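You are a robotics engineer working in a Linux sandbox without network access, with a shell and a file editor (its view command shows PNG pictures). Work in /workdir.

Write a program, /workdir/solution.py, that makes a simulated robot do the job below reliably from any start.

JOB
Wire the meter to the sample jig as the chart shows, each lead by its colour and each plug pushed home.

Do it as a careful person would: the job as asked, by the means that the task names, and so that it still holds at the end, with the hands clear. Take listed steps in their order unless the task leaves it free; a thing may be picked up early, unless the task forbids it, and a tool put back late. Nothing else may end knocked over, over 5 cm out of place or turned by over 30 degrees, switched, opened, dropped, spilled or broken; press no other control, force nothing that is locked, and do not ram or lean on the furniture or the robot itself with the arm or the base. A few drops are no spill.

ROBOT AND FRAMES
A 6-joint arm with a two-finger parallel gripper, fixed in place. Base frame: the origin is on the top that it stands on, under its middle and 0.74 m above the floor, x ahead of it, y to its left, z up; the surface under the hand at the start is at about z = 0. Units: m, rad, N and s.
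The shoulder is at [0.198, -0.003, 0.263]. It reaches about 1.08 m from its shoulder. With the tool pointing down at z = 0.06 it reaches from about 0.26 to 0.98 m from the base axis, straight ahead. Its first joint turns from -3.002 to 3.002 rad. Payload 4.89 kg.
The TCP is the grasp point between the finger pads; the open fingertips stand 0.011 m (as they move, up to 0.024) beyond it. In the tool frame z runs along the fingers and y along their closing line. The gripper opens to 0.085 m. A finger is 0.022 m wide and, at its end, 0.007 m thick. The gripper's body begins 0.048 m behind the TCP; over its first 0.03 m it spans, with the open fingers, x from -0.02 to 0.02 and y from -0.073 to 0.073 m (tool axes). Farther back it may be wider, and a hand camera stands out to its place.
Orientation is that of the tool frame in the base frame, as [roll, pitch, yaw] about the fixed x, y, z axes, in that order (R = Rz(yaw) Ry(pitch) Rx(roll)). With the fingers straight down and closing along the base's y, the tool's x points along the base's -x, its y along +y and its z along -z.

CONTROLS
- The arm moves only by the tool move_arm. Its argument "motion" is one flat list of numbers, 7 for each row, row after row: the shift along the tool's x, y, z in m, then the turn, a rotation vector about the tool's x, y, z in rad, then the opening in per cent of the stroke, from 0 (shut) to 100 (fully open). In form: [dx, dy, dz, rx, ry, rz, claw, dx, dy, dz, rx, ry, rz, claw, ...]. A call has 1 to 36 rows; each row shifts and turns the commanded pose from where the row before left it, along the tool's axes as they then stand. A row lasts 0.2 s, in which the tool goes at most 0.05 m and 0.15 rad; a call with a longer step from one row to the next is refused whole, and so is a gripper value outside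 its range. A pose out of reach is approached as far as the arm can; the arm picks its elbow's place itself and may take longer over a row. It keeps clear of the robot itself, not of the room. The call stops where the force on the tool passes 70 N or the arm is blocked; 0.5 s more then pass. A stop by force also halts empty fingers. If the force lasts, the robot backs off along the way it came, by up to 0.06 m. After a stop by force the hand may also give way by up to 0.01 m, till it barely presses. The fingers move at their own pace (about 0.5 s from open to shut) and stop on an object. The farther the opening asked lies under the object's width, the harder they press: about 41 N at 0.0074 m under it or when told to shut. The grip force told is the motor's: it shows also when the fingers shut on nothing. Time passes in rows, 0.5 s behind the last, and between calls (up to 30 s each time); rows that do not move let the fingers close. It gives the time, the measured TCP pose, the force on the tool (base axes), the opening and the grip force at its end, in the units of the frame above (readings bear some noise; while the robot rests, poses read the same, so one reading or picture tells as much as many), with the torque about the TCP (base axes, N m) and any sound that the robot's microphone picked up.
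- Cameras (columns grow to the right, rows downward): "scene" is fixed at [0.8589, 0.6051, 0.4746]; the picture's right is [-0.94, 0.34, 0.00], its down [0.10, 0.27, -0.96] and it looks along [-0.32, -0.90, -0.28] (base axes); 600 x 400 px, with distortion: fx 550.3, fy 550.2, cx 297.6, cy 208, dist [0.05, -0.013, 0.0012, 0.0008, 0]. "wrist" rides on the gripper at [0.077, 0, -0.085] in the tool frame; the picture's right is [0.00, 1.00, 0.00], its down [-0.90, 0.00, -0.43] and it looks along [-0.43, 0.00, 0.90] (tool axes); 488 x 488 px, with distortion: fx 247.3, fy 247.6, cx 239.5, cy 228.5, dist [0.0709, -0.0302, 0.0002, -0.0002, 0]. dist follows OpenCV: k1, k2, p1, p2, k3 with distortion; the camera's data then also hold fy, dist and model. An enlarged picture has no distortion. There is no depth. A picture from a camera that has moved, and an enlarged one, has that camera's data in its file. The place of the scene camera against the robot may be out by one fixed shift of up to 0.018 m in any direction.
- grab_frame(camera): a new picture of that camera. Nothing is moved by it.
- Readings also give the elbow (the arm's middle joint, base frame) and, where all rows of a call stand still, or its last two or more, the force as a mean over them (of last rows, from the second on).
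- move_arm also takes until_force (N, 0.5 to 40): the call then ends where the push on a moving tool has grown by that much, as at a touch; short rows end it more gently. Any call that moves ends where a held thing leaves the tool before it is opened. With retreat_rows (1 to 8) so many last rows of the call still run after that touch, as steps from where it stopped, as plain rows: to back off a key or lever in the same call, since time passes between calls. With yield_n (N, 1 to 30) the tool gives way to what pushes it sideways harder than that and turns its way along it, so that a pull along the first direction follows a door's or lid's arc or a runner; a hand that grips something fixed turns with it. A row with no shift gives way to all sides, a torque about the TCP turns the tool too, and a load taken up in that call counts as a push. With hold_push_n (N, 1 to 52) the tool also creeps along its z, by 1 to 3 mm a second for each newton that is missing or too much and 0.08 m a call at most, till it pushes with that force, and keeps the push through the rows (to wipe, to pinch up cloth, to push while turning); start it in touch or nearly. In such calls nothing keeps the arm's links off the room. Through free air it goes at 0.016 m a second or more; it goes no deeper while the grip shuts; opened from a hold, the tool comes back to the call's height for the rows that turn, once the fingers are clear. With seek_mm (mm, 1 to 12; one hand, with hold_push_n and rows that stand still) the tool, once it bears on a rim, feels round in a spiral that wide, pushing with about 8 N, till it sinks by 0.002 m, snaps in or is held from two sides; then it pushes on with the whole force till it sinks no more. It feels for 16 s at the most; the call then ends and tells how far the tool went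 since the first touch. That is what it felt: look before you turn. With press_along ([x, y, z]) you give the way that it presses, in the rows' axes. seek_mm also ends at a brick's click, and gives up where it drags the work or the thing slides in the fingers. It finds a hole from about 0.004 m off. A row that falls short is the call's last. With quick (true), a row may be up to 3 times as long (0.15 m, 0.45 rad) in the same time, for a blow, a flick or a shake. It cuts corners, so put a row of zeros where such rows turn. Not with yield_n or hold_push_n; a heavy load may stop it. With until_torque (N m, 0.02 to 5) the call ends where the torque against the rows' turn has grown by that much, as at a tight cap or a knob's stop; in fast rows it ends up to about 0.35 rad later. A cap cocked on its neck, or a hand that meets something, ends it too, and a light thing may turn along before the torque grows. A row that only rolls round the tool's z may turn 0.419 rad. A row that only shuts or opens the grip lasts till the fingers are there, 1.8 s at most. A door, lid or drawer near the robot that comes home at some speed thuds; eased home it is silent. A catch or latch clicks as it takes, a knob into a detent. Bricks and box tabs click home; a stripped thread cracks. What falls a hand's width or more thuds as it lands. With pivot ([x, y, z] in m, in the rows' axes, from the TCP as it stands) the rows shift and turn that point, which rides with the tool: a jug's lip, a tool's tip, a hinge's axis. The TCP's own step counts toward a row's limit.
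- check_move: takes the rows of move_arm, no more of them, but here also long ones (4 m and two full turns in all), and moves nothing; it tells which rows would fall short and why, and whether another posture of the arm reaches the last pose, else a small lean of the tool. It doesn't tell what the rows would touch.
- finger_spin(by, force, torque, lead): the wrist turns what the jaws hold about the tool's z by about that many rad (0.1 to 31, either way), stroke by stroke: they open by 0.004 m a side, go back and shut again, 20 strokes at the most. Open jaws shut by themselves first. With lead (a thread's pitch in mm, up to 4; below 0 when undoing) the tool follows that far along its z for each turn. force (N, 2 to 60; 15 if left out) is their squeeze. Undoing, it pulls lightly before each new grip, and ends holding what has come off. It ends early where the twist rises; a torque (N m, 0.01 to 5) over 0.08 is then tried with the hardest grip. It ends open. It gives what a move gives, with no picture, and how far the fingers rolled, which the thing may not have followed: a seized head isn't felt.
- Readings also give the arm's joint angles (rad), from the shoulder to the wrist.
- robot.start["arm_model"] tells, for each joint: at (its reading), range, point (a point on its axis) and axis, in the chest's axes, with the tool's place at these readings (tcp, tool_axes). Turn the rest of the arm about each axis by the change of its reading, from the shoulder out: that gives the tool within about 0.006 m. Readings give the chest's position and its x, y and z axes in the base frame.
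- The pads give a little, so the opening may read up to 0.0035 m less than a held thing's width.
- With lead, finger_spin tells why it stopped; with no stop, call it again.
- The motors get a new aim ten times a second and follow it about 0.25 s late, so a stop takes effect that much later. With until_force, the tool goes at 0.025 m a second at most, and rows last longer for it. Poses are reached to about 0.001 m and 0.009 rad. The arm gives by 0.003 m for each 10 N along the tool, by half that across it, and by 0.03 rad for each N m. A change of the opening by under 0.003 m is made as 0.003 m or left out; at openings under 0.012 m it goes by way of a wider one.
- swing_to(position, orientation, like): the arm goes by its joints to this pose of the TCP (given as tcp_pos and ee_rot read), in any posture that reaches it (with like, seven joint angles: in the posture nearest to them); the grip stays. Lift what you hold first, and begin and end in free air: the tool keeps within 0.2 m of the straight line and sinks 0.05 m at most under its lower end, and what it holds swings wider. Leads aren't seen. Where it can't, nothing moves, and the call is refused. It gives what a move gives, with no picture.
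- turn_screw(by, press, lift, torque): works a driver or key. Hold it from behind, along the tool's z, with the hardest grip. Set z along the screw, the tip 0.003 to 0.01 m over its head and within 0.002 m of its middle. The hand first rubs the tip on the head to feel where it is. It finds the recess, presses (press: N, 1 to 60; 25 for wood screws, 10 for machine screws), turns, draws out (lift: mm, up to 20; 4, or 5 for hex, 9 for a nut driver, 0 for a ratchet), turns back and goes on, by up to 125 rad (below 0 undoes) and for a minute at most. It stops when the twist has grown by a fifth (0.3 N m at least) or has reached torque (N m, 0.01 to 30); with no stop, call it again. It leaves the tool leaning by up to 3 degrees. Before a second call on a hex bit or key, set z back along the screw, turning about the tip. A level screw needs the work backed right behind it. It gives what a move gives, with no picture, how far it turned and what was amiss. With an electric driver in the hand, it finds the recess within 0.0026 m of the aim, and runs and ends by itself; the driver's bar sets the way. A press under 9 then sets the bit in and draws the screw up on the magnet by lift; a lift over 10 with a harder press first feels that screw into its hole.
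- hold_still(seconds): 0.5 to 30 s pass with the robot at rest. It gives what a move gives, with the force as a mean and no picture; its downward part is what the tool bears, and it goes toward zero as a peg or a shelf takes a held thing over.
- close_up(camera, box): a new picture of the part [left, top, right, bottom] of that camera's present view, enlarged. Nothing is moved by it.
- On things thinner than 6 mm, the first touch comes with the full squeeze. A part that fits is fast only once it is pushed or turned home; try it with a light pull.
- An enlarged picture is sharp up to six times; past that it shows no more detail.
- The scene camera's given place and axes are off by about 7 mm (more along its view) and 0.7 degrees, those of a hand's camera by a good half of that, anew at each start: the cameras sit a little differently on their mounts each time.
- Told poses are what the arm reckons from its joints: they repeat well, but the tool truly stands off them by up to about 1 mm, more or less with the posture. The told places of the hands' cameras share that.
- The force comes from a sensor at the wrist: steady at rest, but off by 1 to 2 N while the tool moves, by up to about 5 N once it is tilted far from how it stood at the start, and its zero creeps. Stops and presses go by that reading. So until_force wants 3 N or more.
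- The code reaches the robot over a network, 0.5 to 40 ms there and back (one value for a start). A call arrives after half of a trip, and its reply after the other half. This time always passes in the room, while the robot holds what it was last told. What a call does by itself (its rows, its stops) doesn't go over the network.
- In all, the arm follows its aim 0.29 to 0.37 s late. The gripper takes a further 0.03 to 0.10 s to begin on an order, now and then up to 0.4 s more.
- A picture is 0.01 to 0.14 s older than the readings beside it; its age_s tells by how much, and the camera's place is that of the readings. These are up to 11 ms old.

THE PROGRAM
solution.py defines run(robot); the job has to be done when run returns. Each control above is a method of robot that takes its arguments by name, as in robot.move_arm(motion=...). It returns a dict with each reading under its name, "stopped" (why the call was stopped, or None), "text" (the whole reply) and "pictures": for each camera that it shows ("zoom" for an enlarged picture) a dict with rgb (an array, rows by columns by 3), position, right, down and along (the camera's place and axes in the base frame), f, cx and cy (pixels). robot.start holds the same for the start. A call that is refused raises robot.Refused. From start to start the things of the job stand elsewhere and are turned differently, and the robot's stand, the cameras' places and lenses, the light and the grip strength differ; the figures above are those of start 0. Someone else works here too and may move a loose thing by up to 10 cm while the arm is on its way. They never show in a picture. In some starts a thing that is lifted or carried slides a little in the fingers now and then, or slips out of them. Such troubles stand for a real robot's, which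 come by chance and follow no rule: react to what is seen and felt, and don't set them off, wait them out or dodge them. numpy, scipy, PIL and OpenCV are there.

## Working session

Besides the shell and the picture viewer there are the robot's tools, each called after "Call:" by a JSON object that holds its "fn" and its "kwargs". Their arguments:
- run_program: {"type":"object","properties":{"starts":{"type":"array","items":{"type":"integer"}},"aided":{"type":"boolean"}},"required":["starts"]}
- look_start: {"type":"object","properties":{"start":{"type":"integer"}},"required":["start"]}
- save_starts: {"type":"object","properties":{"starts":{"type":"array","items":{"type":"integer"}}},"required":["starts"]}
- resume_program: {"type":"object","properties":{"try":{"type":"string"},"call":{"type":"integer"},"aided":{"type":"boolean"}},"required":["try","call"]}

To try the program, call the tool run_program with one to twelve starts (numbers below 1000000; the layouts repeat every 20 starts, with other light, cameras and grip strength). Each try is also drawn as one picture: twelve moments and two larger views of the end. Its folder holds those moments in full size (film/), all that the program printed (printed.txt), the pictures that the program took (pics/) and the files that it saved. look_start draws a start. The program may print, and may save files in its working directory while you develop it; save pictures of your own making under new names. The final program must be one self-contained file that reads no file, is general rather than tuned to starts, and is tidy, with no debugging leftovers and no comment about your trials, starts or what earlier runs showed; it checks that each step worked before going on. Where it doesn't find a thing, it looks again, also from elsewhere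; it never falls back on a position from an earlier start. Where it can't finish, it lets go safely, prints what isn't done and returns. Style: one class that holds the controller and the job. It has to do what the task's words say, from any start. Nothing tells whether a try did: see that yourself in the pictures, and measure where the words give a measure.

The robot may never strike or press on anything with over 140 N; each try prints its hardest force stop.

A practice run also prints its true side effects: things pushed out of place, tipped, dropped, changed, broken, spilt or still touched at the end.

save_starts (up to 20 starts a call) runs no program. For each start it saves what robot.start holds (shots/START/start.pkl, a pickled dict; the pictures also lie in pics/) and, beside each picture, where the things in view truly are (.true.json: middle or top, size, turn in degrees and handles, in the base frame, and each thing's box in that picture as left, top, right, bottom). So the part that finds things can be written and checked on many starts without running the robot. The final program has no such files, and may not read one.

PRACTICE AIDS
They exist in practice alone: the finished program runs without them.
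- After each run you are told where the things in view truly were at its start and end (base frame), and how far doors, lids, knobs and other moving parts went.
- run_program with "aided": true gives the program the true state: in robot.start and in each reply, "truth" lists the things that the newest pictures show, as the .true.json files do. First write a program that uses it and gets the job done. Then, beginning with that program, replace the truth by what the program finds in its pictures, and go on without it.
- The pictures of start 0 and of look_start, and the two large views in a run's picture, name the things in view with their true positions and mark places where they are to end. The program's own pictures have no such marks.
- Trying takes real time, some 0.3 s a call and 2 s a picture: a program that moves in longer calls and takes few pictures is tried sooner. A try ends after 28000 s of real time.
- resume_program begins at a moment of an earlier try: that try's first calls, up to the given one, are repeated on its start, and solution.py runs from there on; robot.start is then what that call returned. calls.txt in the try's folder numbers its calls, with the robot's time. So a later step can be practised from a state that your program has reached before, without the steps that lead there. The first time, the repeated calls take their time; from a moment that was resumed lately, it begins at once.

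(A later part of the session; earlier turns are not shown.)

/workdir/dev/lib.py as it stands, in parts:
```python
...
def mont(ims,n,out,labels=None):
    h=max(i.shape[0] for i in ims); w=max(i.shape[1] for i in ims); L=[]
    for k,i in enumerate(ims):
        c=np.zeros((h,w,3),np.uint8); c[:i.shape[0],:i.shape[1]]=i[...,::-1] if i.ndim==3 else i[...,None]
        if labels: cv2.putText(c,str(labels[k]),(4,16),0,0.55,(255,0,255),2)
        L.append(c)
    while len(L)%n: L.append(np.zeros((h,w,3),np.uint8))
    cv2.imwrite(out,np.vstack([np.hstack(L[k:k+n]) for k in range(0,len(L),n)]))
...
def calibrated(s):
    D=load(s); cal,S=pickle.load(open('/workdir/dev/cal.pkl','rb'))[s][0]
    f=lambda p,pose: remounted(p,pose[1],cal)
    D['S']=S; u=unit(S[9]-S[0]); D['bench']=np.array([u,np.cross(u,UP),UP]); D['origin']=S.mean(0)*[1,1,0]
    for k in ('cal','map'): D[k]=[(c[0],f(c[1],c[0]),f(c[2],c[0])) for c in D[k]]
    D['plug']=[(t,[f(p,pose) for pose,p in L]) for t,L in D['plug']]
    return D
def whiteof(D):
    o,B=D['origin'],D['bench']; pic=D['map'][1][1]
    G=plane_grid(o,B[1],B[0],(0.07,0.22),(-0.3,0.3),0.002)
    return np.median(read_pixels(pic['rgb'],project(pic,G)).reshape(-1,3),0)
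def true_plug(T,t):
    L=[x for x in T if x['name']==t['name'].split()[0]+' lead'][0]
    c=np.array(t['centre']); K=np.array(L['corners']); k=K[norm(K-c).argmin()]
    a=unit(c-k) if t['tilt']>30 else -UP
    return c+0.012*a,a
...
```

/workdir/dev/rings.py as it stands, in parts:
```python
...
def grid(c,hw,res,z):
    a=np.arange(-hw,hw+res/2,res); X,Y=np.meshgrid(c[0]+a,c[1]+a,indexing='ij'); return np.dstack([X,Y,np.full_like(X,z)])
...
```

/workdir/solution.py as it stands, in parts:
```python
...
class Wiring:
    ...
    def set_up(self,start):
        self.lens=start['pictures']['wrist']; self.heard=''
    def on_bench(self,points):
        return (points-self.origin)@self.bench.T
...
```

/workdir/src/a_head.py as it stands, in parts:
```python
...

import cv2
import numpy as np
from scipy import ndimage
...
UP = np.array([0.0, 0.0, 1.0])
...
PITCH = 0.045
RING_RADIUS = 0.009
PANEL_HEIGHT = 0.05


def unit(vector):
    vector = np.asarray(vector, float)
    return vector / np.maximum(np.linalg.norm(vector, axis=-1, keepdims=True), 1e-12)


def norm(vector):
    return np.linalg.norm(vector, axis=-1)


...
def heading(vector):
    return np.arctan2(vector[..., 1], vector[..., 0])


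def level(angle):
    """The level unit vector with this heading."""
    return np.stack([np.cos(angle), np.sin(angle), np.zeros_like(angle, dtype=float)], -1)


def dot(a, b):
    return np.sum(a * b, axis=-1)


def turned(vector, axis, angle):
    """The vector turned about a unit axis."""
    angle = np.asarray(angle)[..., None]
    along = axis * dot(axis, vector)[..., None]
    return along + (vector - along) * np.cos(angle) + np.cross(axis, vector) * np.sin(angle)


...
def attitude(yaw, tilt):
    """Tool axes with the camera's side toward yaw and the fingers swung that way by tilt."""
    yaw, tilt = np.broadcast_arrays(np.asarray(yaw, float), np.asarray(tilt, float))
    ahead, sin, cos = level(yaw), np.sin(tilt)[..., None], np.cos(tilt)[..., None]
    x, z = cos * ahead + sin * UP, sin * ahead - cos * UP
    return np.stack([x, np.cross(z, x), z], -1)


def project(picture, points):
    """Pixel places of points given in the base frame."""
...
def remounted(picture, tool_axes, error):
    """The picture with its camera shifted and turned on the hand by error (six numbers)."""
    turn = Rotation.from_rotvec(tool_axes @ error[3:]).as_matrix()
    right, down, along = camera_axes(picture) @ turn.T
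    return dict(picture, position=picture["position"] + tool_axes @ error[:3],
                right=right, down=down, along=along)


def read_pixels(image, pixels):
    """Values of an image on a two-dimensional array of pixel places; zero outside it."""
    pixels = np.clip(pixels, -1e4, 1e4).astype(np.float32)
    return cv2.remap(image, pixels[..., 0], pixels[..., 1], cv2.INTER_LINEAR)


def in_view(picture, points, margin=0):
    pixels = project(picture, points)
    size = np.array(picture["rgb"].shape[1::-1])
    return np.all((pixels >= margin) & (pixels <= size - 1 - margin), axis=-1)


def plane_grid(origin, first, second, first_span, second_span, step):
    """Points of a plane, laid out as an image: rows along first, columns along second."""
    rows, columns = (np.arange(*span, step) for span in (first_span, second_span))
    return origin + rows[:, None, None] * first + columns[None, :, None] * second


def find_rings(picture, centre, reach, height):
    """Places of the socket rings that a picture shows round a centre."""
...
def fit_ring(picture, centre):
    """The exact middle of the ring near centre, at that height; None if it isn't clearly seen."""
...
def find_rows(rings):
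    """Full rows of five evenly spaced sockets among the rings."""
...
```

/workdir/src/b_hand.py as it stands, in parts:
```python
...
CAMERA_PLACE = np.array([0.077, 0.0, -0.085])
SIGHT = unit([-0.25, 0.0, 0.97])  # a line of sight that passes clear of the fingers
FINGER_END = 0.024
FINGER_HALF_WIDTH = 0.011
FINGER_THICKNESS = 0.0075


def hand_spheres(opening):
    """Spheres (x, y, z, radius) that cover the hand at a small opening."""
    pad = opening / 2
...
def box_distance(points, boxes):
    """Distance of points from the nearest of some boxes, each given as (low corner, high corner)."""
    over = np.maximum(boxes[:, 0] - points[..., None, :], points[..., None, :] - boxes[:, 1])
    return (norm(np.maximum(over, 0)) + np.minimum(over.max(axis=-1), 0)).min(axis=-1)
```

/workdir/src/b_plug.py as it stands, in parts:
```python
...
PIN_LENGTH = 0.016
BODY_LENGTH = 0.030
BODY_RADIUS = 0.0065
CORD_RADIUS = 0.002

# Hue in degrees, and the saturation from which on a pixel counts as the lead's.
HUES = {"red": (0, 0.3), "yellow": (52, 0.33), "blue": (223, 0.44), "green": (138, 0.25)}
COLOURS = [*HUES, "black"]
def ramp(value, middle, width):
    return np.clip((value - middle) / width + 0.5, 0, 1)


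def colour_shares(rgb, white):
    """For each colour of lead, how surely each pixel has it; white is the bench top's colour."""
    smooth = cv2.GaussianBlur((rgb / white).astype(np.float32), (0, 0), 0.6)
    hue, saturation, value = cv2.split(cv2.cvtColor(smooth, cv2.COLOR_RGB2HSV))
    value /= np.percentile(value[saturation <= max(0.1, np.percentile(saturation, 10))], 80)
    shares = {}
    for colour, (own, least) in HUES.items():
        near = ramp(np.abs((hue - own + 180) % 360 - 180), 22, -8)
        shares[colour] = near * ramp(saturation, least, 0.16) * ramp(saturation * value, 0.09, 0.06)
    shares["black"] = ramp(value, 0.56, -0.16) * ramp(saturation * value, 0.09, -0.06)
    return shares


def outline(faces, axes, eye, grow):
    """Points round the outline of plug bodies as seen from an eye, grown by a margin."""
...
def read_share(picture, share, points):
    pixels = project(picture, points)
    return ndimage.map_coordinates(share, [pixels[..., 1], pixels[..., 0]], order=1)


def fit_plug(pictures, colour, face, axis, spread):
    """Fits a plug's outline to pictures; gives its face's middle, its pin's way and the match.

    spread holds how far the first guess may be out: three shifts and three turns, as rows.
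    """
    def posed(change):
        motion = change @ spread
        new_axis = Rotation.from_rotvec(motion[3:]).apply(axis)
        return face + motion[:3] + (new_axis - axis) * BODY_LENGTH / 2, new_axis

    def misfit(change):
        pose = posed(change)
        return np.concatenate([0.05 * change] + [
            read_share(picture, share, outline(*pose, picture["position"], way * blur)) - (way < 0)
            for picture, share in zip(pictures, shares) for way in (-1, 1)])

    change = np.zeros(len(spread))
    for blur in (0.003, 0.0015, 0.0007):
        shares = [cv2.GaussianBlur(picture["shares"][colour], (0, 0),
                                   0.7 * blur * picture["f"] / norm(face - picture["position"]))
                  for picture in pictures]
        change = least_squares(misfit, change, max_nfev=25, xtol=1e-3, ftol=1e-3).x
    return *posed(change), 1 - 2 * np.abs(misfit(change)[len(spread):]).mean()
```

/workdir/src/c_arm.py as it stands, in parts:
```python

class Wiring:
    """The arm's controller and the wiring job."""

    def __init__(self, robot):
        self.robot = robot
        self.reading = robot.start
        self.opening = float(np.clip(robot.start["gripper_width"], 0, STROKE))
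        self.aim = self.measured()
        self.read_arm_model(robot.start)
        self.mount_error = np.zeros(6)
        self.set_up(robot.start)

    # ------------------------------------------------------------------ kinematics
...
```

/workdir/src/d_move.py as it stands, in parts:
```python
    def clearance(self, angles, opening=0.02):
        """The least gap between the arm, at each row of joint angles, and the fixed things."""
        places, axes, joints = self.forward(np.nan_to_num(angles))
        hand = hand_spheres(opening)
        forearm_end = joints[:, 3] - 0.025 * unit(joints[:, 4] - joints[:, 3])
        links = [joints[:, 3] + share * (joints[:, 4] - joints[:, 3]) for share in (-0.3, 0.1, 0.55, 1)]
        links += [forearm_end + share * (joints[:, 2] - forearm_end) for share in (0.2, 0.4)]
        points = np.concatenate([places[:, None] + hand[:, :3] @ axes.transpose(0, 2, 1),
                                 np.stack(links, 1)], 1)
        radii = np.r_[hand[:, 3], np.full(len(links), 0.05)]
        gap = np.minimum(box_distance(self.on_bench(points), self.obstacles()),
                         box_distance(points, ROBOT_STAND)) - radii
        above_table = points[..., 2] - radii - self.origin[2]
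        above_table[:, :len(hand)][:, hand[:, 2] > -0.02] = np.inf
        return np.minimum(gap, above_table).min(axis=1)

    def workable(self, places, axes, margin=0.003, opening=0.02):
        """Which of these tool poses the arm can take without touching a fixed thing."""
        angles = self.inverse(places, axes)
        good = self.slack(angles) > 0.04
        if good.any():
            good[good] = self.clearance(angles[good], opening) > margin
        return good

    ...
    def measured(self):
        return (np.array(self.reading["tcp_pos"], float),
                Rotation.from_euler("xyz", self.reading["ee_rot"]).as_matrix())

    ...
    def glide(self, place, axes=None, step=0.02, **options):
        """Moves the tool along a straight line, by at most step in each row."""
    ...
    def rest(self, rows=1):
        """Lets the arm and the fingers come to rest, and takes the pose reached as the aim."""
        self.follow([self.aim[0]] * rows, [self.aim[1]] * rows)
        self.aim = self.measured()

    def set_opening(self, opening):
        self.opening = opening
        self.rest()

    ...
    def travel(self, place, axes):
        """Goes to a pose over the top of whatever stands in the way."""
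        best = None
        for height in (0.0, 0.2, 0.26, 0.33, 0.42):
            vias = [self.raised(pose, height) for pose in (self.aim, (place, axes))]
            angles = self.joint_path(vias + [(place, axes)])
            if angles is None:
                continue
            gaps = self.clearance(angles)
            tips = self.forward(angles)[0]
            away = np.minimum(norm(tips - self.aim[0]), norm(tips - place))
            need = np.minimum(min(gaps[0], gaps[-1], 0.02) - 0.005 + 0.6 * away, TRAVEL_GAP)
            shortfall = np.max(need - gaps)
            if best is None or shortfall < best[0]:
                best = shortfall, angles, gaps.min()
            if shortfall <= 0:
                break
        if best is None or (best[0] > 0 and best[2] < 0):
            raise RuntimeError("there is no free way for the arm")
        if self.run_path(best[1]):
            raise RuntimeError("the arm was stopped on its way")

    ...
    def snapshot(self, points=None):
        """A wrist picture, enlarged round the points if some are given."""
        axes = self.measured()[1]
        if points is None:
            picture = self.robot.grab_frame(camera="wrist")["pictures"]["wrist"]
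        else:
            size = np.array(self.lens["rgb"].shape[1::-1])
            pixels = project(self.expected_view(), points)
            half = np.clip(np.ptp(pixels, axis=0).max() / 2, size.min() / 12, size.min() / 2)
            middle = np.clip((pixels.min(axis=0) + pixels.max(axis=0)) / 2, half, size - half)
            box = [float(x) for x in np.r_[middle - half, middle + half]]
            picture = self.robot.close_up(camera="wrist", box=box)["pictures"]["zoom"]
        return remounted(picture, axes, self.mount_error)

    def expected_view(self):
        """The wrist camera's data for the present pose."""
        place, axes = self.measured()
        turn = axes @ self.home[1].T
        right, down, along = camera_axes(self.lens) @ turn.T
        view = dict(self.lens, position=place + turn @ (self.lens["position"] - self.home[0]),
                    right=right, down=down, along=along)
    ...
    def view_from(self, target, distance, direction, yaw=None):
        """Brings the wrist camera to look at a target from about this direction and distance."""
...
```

View /workdir/view/a.png

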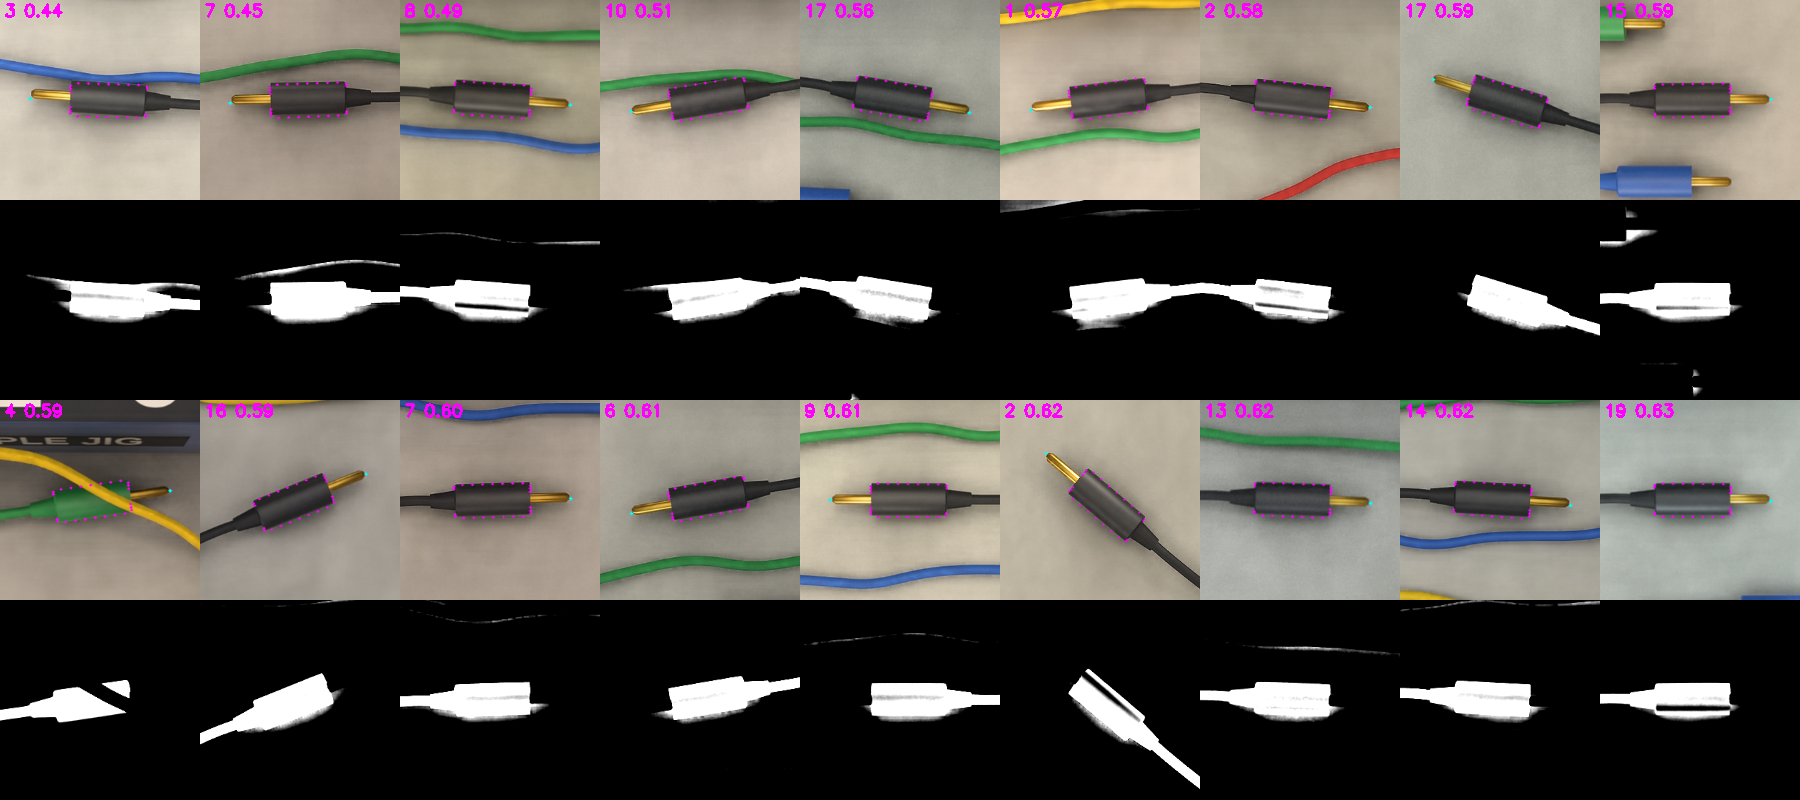

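```bash
cd /workdir && grep -o "heard[^]]*" runs/004_start15/printed.txt | head -3; grep -o "the tool went since[^']*" runs/004_start15/printed.txt | head -2
python - <<'EOF'
import re
p='/workdir/src/b_plug.py'; s=open(p).read()
s=s.replace('''# Hue in degrees, and the saturation from which on a pixel counts as the lead's.
HUES = {"red": (0, 0.3), "yellow": (52, 0.33), "blue": (223, 0.44), "green": (138, 0.25)}''',
'''# A lead's hue and how far it may be out, in degrees, and its least saturation.
HUES = {"red": (-3, 14, 0.3), "yellow": (54, 18, 0.33), "blue": (222, 16, 0.45), "green": (138, 28, 0.24)}''')
s=s.replace('''    for colour, (own, least) in HUES.items():
        near = ramp(np.abs((hue - own + 180) % 360 - 180), 22, -8)''','''    for colour, (own, leeway, least) in HUES.items():
        near = ramp(np.abs((hue - own + 180) % 360 - 180), leeway, -6)''')
s=s.replace('ramp(value, 0.56, -0.16)','ramp(value, 0.54, -0.4)')
s+='''

def find_plugs(share, cell):
    """Plugs in a map of one colour, best first: (match, body's middle, pin's way), in cells."""
    def patch(along, across):
        return np.array([(a, b) for a in along for b in across]) / cell

    def mean(middle, offsets, pool=np.mean):
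        places = middle + offsets[:, :1] * ways[:, None] + offsets[:, 1:] * sides[:, None]
        return pool(ndimage.map_coordinates(share, places.transpose(2, 0, 1), order=1), axis=1)

    ways = level(np.arange(72) * np.pi / 36)[:, :2]
    sides = ways[:, ::-1] * [1, -1]
    length = np.linspace(-0.013, 0.013, 9)
    body = patch(length, [-0.0045, -0.002, 0, 0.002, 0.0045])
    flanks = patch(length, [-0.009, 0.009])
    ends = patch([-0.018, 0.018], [-0.0062, 0.0062])
    core = cv2.GaussianBlur(share, (0, 0), 0.0035 / cell)
    broad = cv2.GaussianBlur(share, (0, 0), 0.012 / cell)
    found = []
    for middle in np.argwhere((core > 0.5) & (core > 1.25 * broad))[::5]:
        match = mean(middle, body) - 0.6 * mean(middle, flanks) - 0.4 * mean(middle, ends)
        if match.max() > 0.3:
            trail = mean(middle, patch([-0.017, -0.019, -0.021], [-0.0025, 0, 0.0025]))
            for distance in (0.035, 0.042):
                trail += 0.5 * mean(middle, patch([-distance], np.linspace(-0.008, 0.008, 9)), np.max)
            best = match.argmax()
            found.append((match[best], middle, ways[best] * np.sign(trail[best] - trail[best - 36] + 1e-9)))
    plugs = []
    for plug in sorted(found, key=lambda plug: -plug[0]):
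        if all(norm(plug[1] - other[1]) > 0.018 / cell for other in plugs):
            plugs.append(plug)
    return plugs
'''
open(p,'w').write(s)
EOF
cat > dev/t6.py <<'EOF'
exec(open('/workdir/dev/lib.py').read())
ims=[]; tt=0
for s in range(20):
    D=calibrated(s); W=whiteof(D); o,B=D['origin'],D['bench']
    G=plane_grid(o+[0,0,0.004],B[1],B[0],(-0.14,0.30),(-0.48,0.48),0.001); L=(G-o)@B.T
    top=(np.abs(np.abs(L[...,0])-0.15)<0.123)&(L[...,1]<0.045); G[top,2]=0.052
    best=np.full(G.shape[:2],np.inf); M={c:np.zeros(G.shape[:2],'f') for c in COLOURS}
    for pose,full,z in D['map']:
      for pic,pen in ((z,0),(full,1)):
        sh=colour_shares(pic['rgb'],W); px=project(pic,G); d=norm(G-pic['position'])+pen; ok=in_view(pic,G)&(d<best); best[ok]=d[ok]
        for c in COLOURS: M[c][ok]=read_pixels(sh[c],px)[ok]
    M['black'][top&(L[...,1]>-0.05)]=0
    line=''; t0=time.time()
    for c in COLOURS:
        P=[p for p in find_plugs(M[c],0.001) if L[tuple(p[1])][1]<0.27]
        T=[true_plug(D['truth'],t) for t in D['truth'] if t['name']==c+' plug']
        line+=' '+c[:3]
        for m,ij,w in P[:3]:
            X=G[tuple(ij)]; a=w[0]*B[1]+w[1]*B[0]
            e=[(norm((X-f+0.015*A)[:2]),np.degrees(np.arccos(np.clip(a@A,-1,1)))) for f,A in T]; e=min(e)
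            line+=' %.2f'%m+('' if e[0]<0.005 and e[1]<12 else '(%d,%d)'%(e[0]*1000,e[1]) if e[0]<0.03 else 'X')
        n,lab,st,_=cv2.connectedComponentsWithStats(((M[c]>0.45)&(L[...,1]>0.045)&(L[...,1]<0.258)).astype('uint8'))
        line+='[%d]'%(st[1:,4]>60).sum()
    tt+=time.time()-t0
    print(s,line)
    if s in (1,4,10,13,17,18):
        pal=dict(red=(255,0,0),yellow=(255,255,0),blue=(60,90,255),green=(0,255,0),black=(255,255,255))
        ims.append(np.clip(sum(M[c][...,None]*np.array(pal[c]) for c in COLOURS),0,255).astype('uint8'))
print(tt/20); mont(ims,2,'view/a.png')
EOF
python dev/t6.py
```

```text
heard: snap', 'stopped in row 3: it sank and bears again, or is held from two sides; the commanded pose is now the measured one'
heard: snap', 'stopped in row 3: it sank and bears again, or is held from two sides; the commanded pose is now the measured one'
the tool went since the first touch: [-0.0001, -0.0001, -0.0162]
the tool went since the first touch: [-0.0006, 0.0011, -0.0231]
0  red 1.00 0.99 0.67(15,2)[1] yel 1.00 1.00 0.65(18,179)[2] blu 1.00 0.98 0.62(17,1)[2] gre 1.00 1.00 0.68(18,5)[1] bla 0.86 0.85 0.70X[4]
1  red 0.98 0.98 0.66(16,7)[1] yel 0.99 0.98 0.68(16,174)[2] blu 1.00 0.97 0.55(19,4)[1] gre 1.00 1.00 0.66(16,6)[1] bla 0.87 0.74X 0.74X[2]
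2  red 1.00 0.98 0.62(18,1)[3] yel 1.00 1.00 0.63(19,171)[3] blu 0.99 0.92 0.58(19,173)[2] gre 1.00 0.98 0.60(21,2)[1] bla 0.72 0.63X 0.61[5]
3  red 1.00 1.00 0.64(18,5)[2] yel 1.00 1.00 0.63(18,177)[3] blu 0.99 0.99 0.54(21,177)[1] gre 1.00 0.99 0.67(15,3)[1] bla 0.83 0.78 0.57(16,6)[5]
4  red 1.00 1.00 0.67(16,4)[1] yel 1.00 0.93 0.68(16,174)[3] blu 1.00 1.00 0.57(18,8)[2] gre 1.00 0.85(11,6) 0.60(17,172)[3] bla 0.94X 0.89 0.81[5]
5  red 1.00 1.00 0.65(17,5)[1] yel 1.00 1.00 0.68(16,179)[2] blu 1.00 1.00 0.59(16,4)[1] gre 1.00 1.00 0.61(19,4)[1] bla 0.83 0.81 0.56X[5]
6  red 1.00 1.00 0.60(21,5)[1] yel 1.00 1.00 0.66(17,177)[5] blu 1.00 0.99 0.65(17,4)[1] gre 1.00 1.00 0.62(21,2)[1] bla 0.90X 0.85 0.85[5]
7  red 1.00 1.00 0.65(17,2)[1] yel 1.00 1.00 0.69(17,175)[3] blu 1.00 1.00 0.63(17,5)[1] gre 1.00 0.99 0.62(20,4)[1] bla 0.79 0.71 0.68X[4]
8  red 1.00 1.00 0.64(16,7)[1] yel 1.00 1.00 0.66(17,175)[1] blu 0.99 0.99 0.65(15,4)[1] gre 1.00 1.00 0.68(18,2)[1] bla 0.73 0.68X 0.67X[3]
9  red 1.00 1.00 0.65(15,3)[1] yel 1.00 1.00 0.64(20,174)[2] blu 1.00 0.99 0.58(17,0)[1] gre 1.00 1.00 0.64(19,2)[1] bla 0.85 0.81 0.57(14,2)[4]
10  red 1.00 1.00 0.62(18,4)[3] yel 1.00 0.99 0.66(17,179)[3] blu 1.00 0.98 0.62(16,0)[2] gre 1.00 1.00 0.64(17,3)[2] bla 0.83 0.76 0.63(16,5)[4]
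11  red 1.00 0.99 0.61(21,3)[1] yel 1.00 1.00 0.67(17,177)[2] blu 1.00 0.97 0.56(18,0)[1] gre 1.00 1.00 0.67(17,3)[1] bla 0.84 0.79 0.78X[3]
12  red 1.00 1.00 0.62(17,2)[1] yel 1.00 1.00 0.67(17,177)[2] blu 0.99 0.99 0.60(17,7)[3] gre 1.00 1.00 0.65(18,3)[2] bla 0.75X 0.72 0.65X[2]
13  red 1.00 0.99 0.67(17,3)[1] yel 1.00 1.00 0.63(19,174)[2] blu 1.00 0.99 0.55(19,179)[1] gre 1.00 1.00 0.63(19,4)[1] bla 0.78 0.73 0.57X[3]
14  red 1.00 0.99 0.65(16,3)[1] yel 1.00 1.00 0.66(16,179)[2] blu 1.00 0.98 0.64(17,5)[1] gre 1.00 1.00 0.64(17,3)[1] bla 0.89 0.83 0.58(19,3)[3]
15  red 1.00 1.00 0.64(16,3)[1] yel 1.00 1.00 0.64(17,175)[2] blu 1.00 0.99 0.61(17,0)[1] gre 1.00 1.00 0.65(16,2)[1] bla 0.83X 0.78 0.72[4]
16  red 1.00 1.00 0.65(18,3)[1] yel 1.00 1.00 0.67(17,171)[3] blu 1.00 1.00 0.59(17,0)[1] gre 1.00 0.99 0.64(18,4)[1] bla 0.92 0.81 0.69X[9]
17  red 1.00 0.96 0.68(18,171)[1] yel 1.00 0.99 0.60(19,175)[3] blu 1.00 0.98 0.65(17,4)[1] gre 1.00 1.00 0.63(16,4)[1] bla 0.83 0.76 0.64X[5]
18  red 0.99 0.98 0.62(19,3)[2] yel 0.99 0.97 0.67(19,177)[1] blu 0.98 0.88 0.61(17,4)[1] gre 1.00 1.00 0.66(16,6)[2] bla 0.81 0.76 0.57(18,4)[6]
19  red 1.00 0.98 0.60(22,175)[1] yel 1.00 0.99 0.63(17,176)[2] blu 0.96 0.96 0.62(15,1)[1] gre 1.00 1.00 0.62(21,3)[1] bla 0.66X 0.65 0.60[6]
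0.9160518646240234
```

View /workdir/view/a.png

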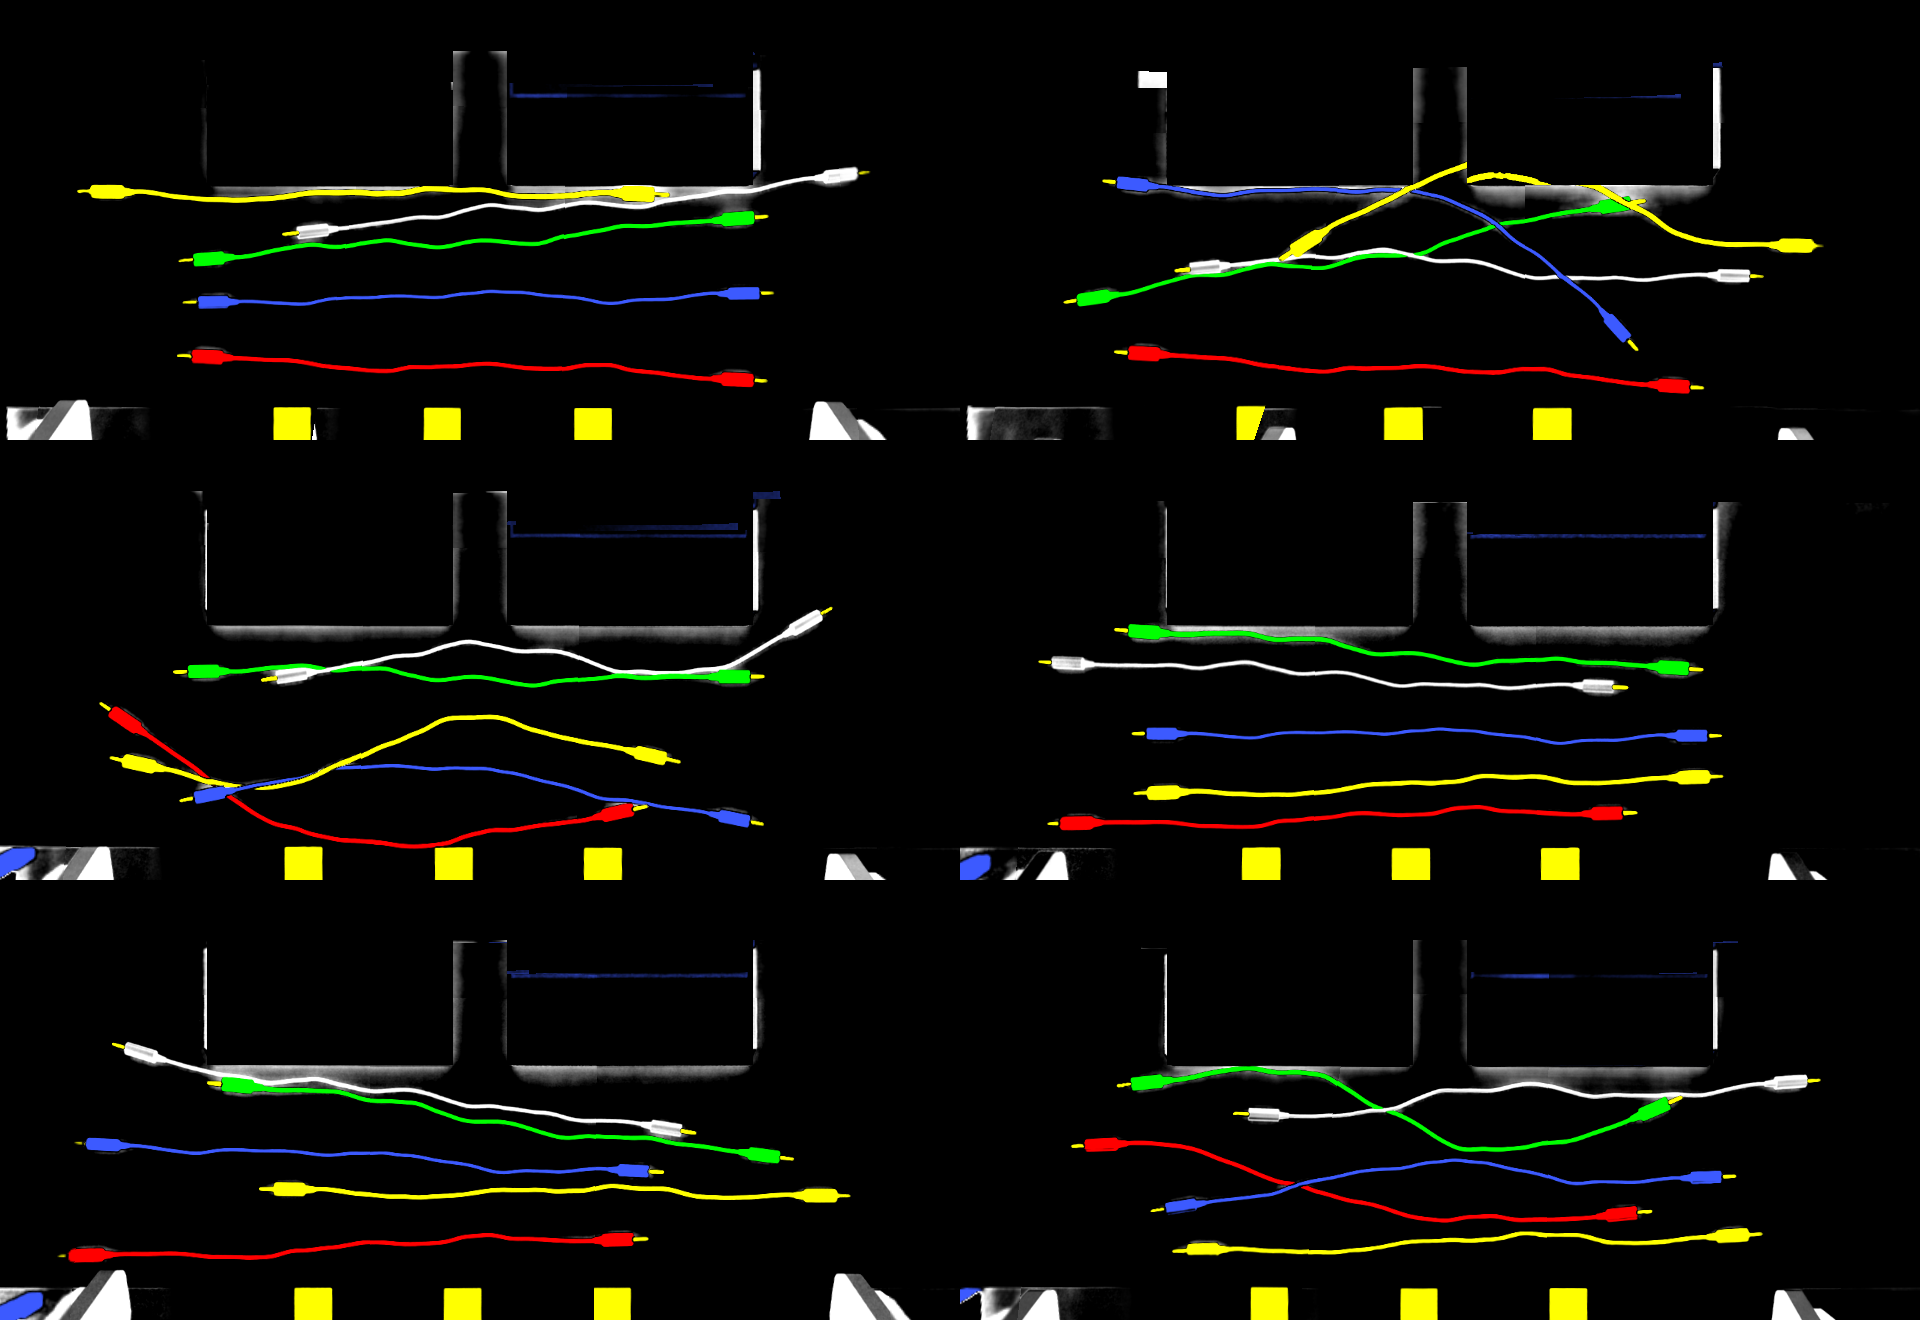

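```bash
cd /workdir && python - <<'EOF'
p='/workdir/src/b_plug.py'; s=open(p).read()
s=s[:s.index('def find_plugs')]+'''def find_plugs(share, brass):
    """Plugs in a millimetre map of one colour, best first: (match, body's middle, pin's way)."""
    def patch(along, across):
        return np.array([(a, b) for a in along for b in across])

    def read(image, offsets, pool=np.mean):
        places = middle + offsets[:, :1] * ways[:, None] + offsets[:, 1:] * sides[:, None]
        return pool(ndimage.map_coordinates(image, places.transpose(2, 0, 1), order=1), axis=1)

    ways = level(np.arange(72) * np.pi / 36)[:, :2]
    sides = ways[:, ::-1] * [1, -1]
    body = patch(range(-12, 13, 3), [-4.5, -2, 0, 2, 4.5])
    flanks, corners = patch(range(-12, 13, 3), [-9, 9]), patch([-18, 18], [-6.2, 6.2])
    pin, sleeve = patch([19, 22, 25], [0]), patch([-17, -19, -21], [-2.5, 0, 2.5])
    cord = [patch([distance], range(-8, 9, 2)) for distance in (-35, -42)]
    core, broad = (cv2.GaussianBlur(share, (0, 0), size) for size in (3.5, 12))
    brass = ndimage.maximum_filter(brass, 3)
    found = []
    for middle in np.argwhere((core > 0.45) & (core > 1.25 * broad))[::5]:
        shape = read(share, body) - 0.6 * read(share, flanks) - 0.4 * read(share, corners)
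        if shape.max() > 0.3:
            trail = (read(share, sleeve) + sum(read(share, cut, np.max) for cut in cord) / 2) / 2
            match = 0.65 * shape + 0.2 * read(brass, pin) + 0.15 * trail
            found.append((match.max(), middle, ways[match.argmax()]))
    plugs = []
    for plug in sorted(found, key=lambda plug: -plug[0]):
        if plug[0] > 0.5 and all(norm(plug[1] - other[1]) > 12 and abs(dot(plug[1] - other[1], other[2])) > 30
                                 or norm(plug[1] - other[1]) > 30 for other in plugs):
            plugs.append(plug)
    return plugs
'''
s=s.replace('''        if plug[0] > 0.5 and all(norm(plug[1] - other[1]) > 12 and abs(dot(plug[1] - other[1], other[2])) > 30
                                 or norm(plug[1] - other[1]) > 30 for other in plugs):''','''        if plug[0] > 0.5 and all(norm(plug[1] - other[1]) > 30 for other in plugs):''')
open(p,'w').write(s)

p='/workdir/src/a_head.py'; s=open(p).read()
s=s.replace('''import cv2
''','''from collections import namedtuple

import cv2
''')
s=s.replace('''PANEL_HEIGHT = 0.05
''','''PANEL_HEIGHT = 0.0484
CASE_HALF_LENGTH = 0.1225
CASE_FRONT = 0.045  # from the row of sockets
CASE_BACK = -0.145
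CLAMP_HEIGHT = 0.09
''')
open(p,'w').write(s)

p='/workdir/src/b_hand.py'; s=open(p).read()
s=s.replace('SIGHT = unit([-0.25, 0.0, 0.97])','SIGHT = unit([-0.17, 0.0, 1.0])')
s=s.replace('''FINGER_THICKNESS = 0.0075
''','''FINGER_THICKNESS = 0.0075
ROBOT_STAND = np.array([[[-0.2, -0.2, -1], [0.22, 0.2, 0.11]]])
TRAVEL_GAP = 0.06
VIEW_GAP = 0.03
''')
open(p,'w').write(s)

p='/workdir/src/c_arm.py'; s=open(p).read()
s=s.replace('''
class Wiring:''','''

Plug = namedtuple("Plug", "colour face axis")
Grip = namedtuple("Grip", "cost place axes opening up")


class Trouble(Exception):
    """A step that didn't work out."""


class Wiring:''')
s=s.replace('''        self.mount_error = np.zeros(6)
        self.set_up(robot.start)
''','''        self.lens = robot.start["pictures"]["wrist"]
        self.mount_error = np.zeros(6)
        self.white = np.full(3, 190.0)
        self.heard = ""
        self.origin, self.bench = np.zeros(3), np.eye(3)
        self.sockets = None
        self.table_edge = None
        self.cells = self.maps = self.seen_from = None
        self.plugs = {}
        self.wanted = {}
        self.seated = set()
        self.setbacks = dict.fromkeys(COLOURS, 0)
''')
open(p,'w').write(s)

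p='/workdir/src/d_move.py'; s=open(p).read()
s=s.replace('RuntimeError','Trouble')
s=s.replace('''        return remounted(picture, axes, self.mount_error)

    def expected''','''        return remounted(picture, axes, self.mount_error)

    def close_look(self, centre, reach):
        """An enlarged picture of what lies round a point, with the shares of the leads' colours."""
        picture = self.snapshot(centre + reach * np.vstack([self.bench[:2], -self.bench[:2]]))
        return dict(picture, shares=colour_shares(picture["rgb"], self.white))

    def expected''')
s=s.replace('''    def clearance(self''','''    def on_bench(self, points):
        """Points as (along the row of sockets, toward the front, above the bench top)."""
        return (points - self.origin) @ self.bench.T

    def spot(self, along, front, height=0.0):
        return self.origin + np.stack(np.broadcast_arrays(along, front, height), -1) @ self.bench

    def cases(self):
        """The two instruments as boxes on the bench."""
        return np.array([[[middle - CASE_HALF_LENGTH, CASE_BACK, -1],
                          [middle + CASE_HALF_LENGTH, CASE_FRONT, PANEL_HEIGHT]]
                         for middle in self.on_bench(self.sockets[[2, 7]])[:, 0]])

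    def obstacles(self):
        """Boxes that the arm keeps out of: instruments, clamps, seated plugs and the chart's place."""
        if self.sockets is None:
            return np.array([[[-2, -2, -1], [2, 2, 0.28]]])
        cases, sockets = self.cases(), self.on_bench(self.sockets)
        boxes = [*cases, [[cases[1, 0, 0], -0.13, -1], [cases[1, 1, 0], -0.06, CLAMP_HEIGHT]],
                 [[-0.4, -0.6, -1], [0.4, -0.15, 0.12]], [[-0.4, -0.6, -1], [0.4, -0.21, 0.28]]]
        boxes += [sockets[k] + [[-0.006, -0.006, -1], [0.006, 0.006, 0.035]] for k in self.seated]
        return np.array(boxes)

    def clearance(self''')
open(p,'w').write(s)
EOF
cat > src/e_find.py <<'EOF'

    # ------------------------------------------------------------------ the instruments

    def find_instruments(self):
        """Finds both rows of sockets, which of them is the jig's, and which way they face."""
        self.glide(np.r_[self.aim[0][:2], max(self.aim[0][2], 0.42)], step=0.04)
        start = self.aim[0]
        rows = find_rows(find_rings(self.robot.start["pictures"]["scene"], start, 0.9, PANEL_HEIGHT))
        targets = [np.mean(rows, axis=(0, 1))] if rows else []
        targets += [0.6 * level(heading(start) + turn) for turn in (0, 0.6, -0.6, 1.2, -1.2, 1.8, -1.8)]
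        for target in targets:
            for yaw in (None, heading(target), heading(target) + np.pi / 2):
                if not self.view_from(target, 0.46, UP, yaw):
                    continue
                picture = self.snapshot()
                rows = find_rows(find_rings(picture, target, 0.6, PANEL_HEIGHT))
                if len(rows) == 2:
                    return self.tell_apart(picture, rows)
                if not rows:
                    break
                target = np.mean(rows, axis=(0, 1))
        raise Trouble("the meter and the jig weren't found")

    def tell_apart(self, picture, rows):
        """The jig's blue case lies behind its sockets; the other row is the meter's."""
        across = unit(np.cross(rows[0][4] - rows[0][0], UP))
        blueness = {}
        for k, row in enumerate(rows):
            for way in (-1, 1):
                points = row - way * across * np.array([0.055, 0.09, 0.125])[:, None, None]
                colour = read_pixels(picture["rgb"], project(picture, points)) + 20.0
                blueness[k, way] = np.percentile(colour[..., 2] / colour[..., 0], 70)
        jig, way = max(blueness, key=blueness.get)
        along = np.cross(UP, way * across)
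        self.set_sockets(np.vstack([row[np.argsort(row @ along)] for row in (rows[1 - jig], rows[jig])]))

    def set_sockets(self, sockets):
        along = unit(sockets[4] - sockets[0] + sockets[9] - sockets[5])
        self.sockets = sockets
        self.origin = sockets.mean(axis=0) - PANEL_HEIGHT * UP
        self.bench = np.array([along, np.cross(along, UP), UP])

    def calibrate(self):
        """Measures the sockets and the wrist camera's seat together, from views all round."""
        sightings = []
        for socket, distance, lean, turn in ((7, 0.3, 0.2, 0.0), (7, 0.2, 0.1, -1.4), (7, 0.21, 1.0, 0.2),
                                             (2, 0.21, 1.0, 0.5), (2, 0.2, 0.1, 1.4), (2, 0.3, -0.2, 0.0)):
            if not self.view_from(self.sockets[socket], distance, UP + lean * self.bench[1],
                                  heading(-self.bench[1]) + turn):
                continue
            picture, axes = self.snapshot(), self.measured()[1]
            numbers, pixels = self.sight_sockets(picture)
            if len(numbers) >= 3:
                sightings.append((picture, axes, self.mount_error, numbers, pixels))
                self.adjust(sightings)
        seen = np.concatenate([[]] + [sighting[3] for sighting in sightings])
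        if len(sightings) < 4 or not (seen < 5).any() or not (seen >= 5).any():
            raise Trouble("the sockets couldn't be measured")

    def sight_sockets(self, picture):
        """The numbers of the sockets that a picture shows clearly, and their pixel places."""
        rings = find_rings(picture, self.origin, 0.35, self.sockets[0, 2])
        expected = self.sockets.copy()
        for row in find_rows(rings):
            shifts = row[2] - self.sockets[[2, 7]]
            expected = self.sockets + shifts[norm(shifts).argmin()]
        numbers, pixels = [], []
        for ring in rings:
            distances = norm(expected - ring)
            middle = fit_ring(picture, ring) if distances.min() < 0.015 else None
            if middle is not None:
                numbers.append(distances.argmin())
                pixels.append(project(picture, middle))
        return np.array(numbers), np.array(pixels)

    def adjust(self, sightings):
        """Fits the camera's seat and two straight rows of sockets to all sightings."""
        def rows(x):
            steps = PITCH * np.arange(-2, 3)[:, None] * level(x[5])
            return np.vstack([[x[0], x[1], x[4]] + steps, [x[2], x[3], x[4]] + steps])

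        def misfit(x):
            sockets, plays = rows(x[6:12]), x[12:].reshape(-1, 6)
            terms = [x[:6] / np.repeat([0.004, 0.007], 3), (x[6:12] - first) / 0.02,
                     (plays / np.repeat([0.0004, 0.0008], 3)).ravel()]
            for (picture, axes, known, numbers, pixels), play in zip(sightings, plays):
                view = remounted(picture, axes, x[:6] + play - known)
                scale = norm(sockets[numbers] - view["position"])[:, None] / view["f"]
                terms.append(((project(view, sockets[numbers]) - pixels) * scale / 0.0001).ravel())
            return np.concatenate(terms)

        first = np.r_[self.sockets[2, :2], self.sockets[7], heading(self.bench[0])]
        x = least_squares(misfit, np.r_[self.mount_error, first, np.zeros(6 * len(sightings))],
                          x_scale=0.001, max_nfev=20).x
        self.mount_error = x[:6]
        self.set_sockets(rows(x[6:12]))

    def read_chart(self):
        self.wanted = {"red": (0, 5), "yellow": (1, 6), "blue": (2, 8), "black": (3, 9), "green": (4, 7)}

    # ------------------------------------------------------------------ the leads

    def study_bench(self):
        """Takes the bench top's colour and its front edge, and lays out the map's cells."""
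        if not self.view_from(self.spot(0, 0.2), 0.4, UP, heading(-self.bench[1])):
            raise Trouble("the bench can't be viewed")
        picture = self.snapshot()
        strip = plane_grid(self.origin, self.bench[1], self.bench[0], (0.08, 0.33), (-0.3, 0.3), 0.001)
        colours = np.median(read_pixels(picture["rgb"], project(picture, strip)), axis=1) + 1.0
        self.white = np.median(colours[:100], axis=0)
        ratio = colours / self.white
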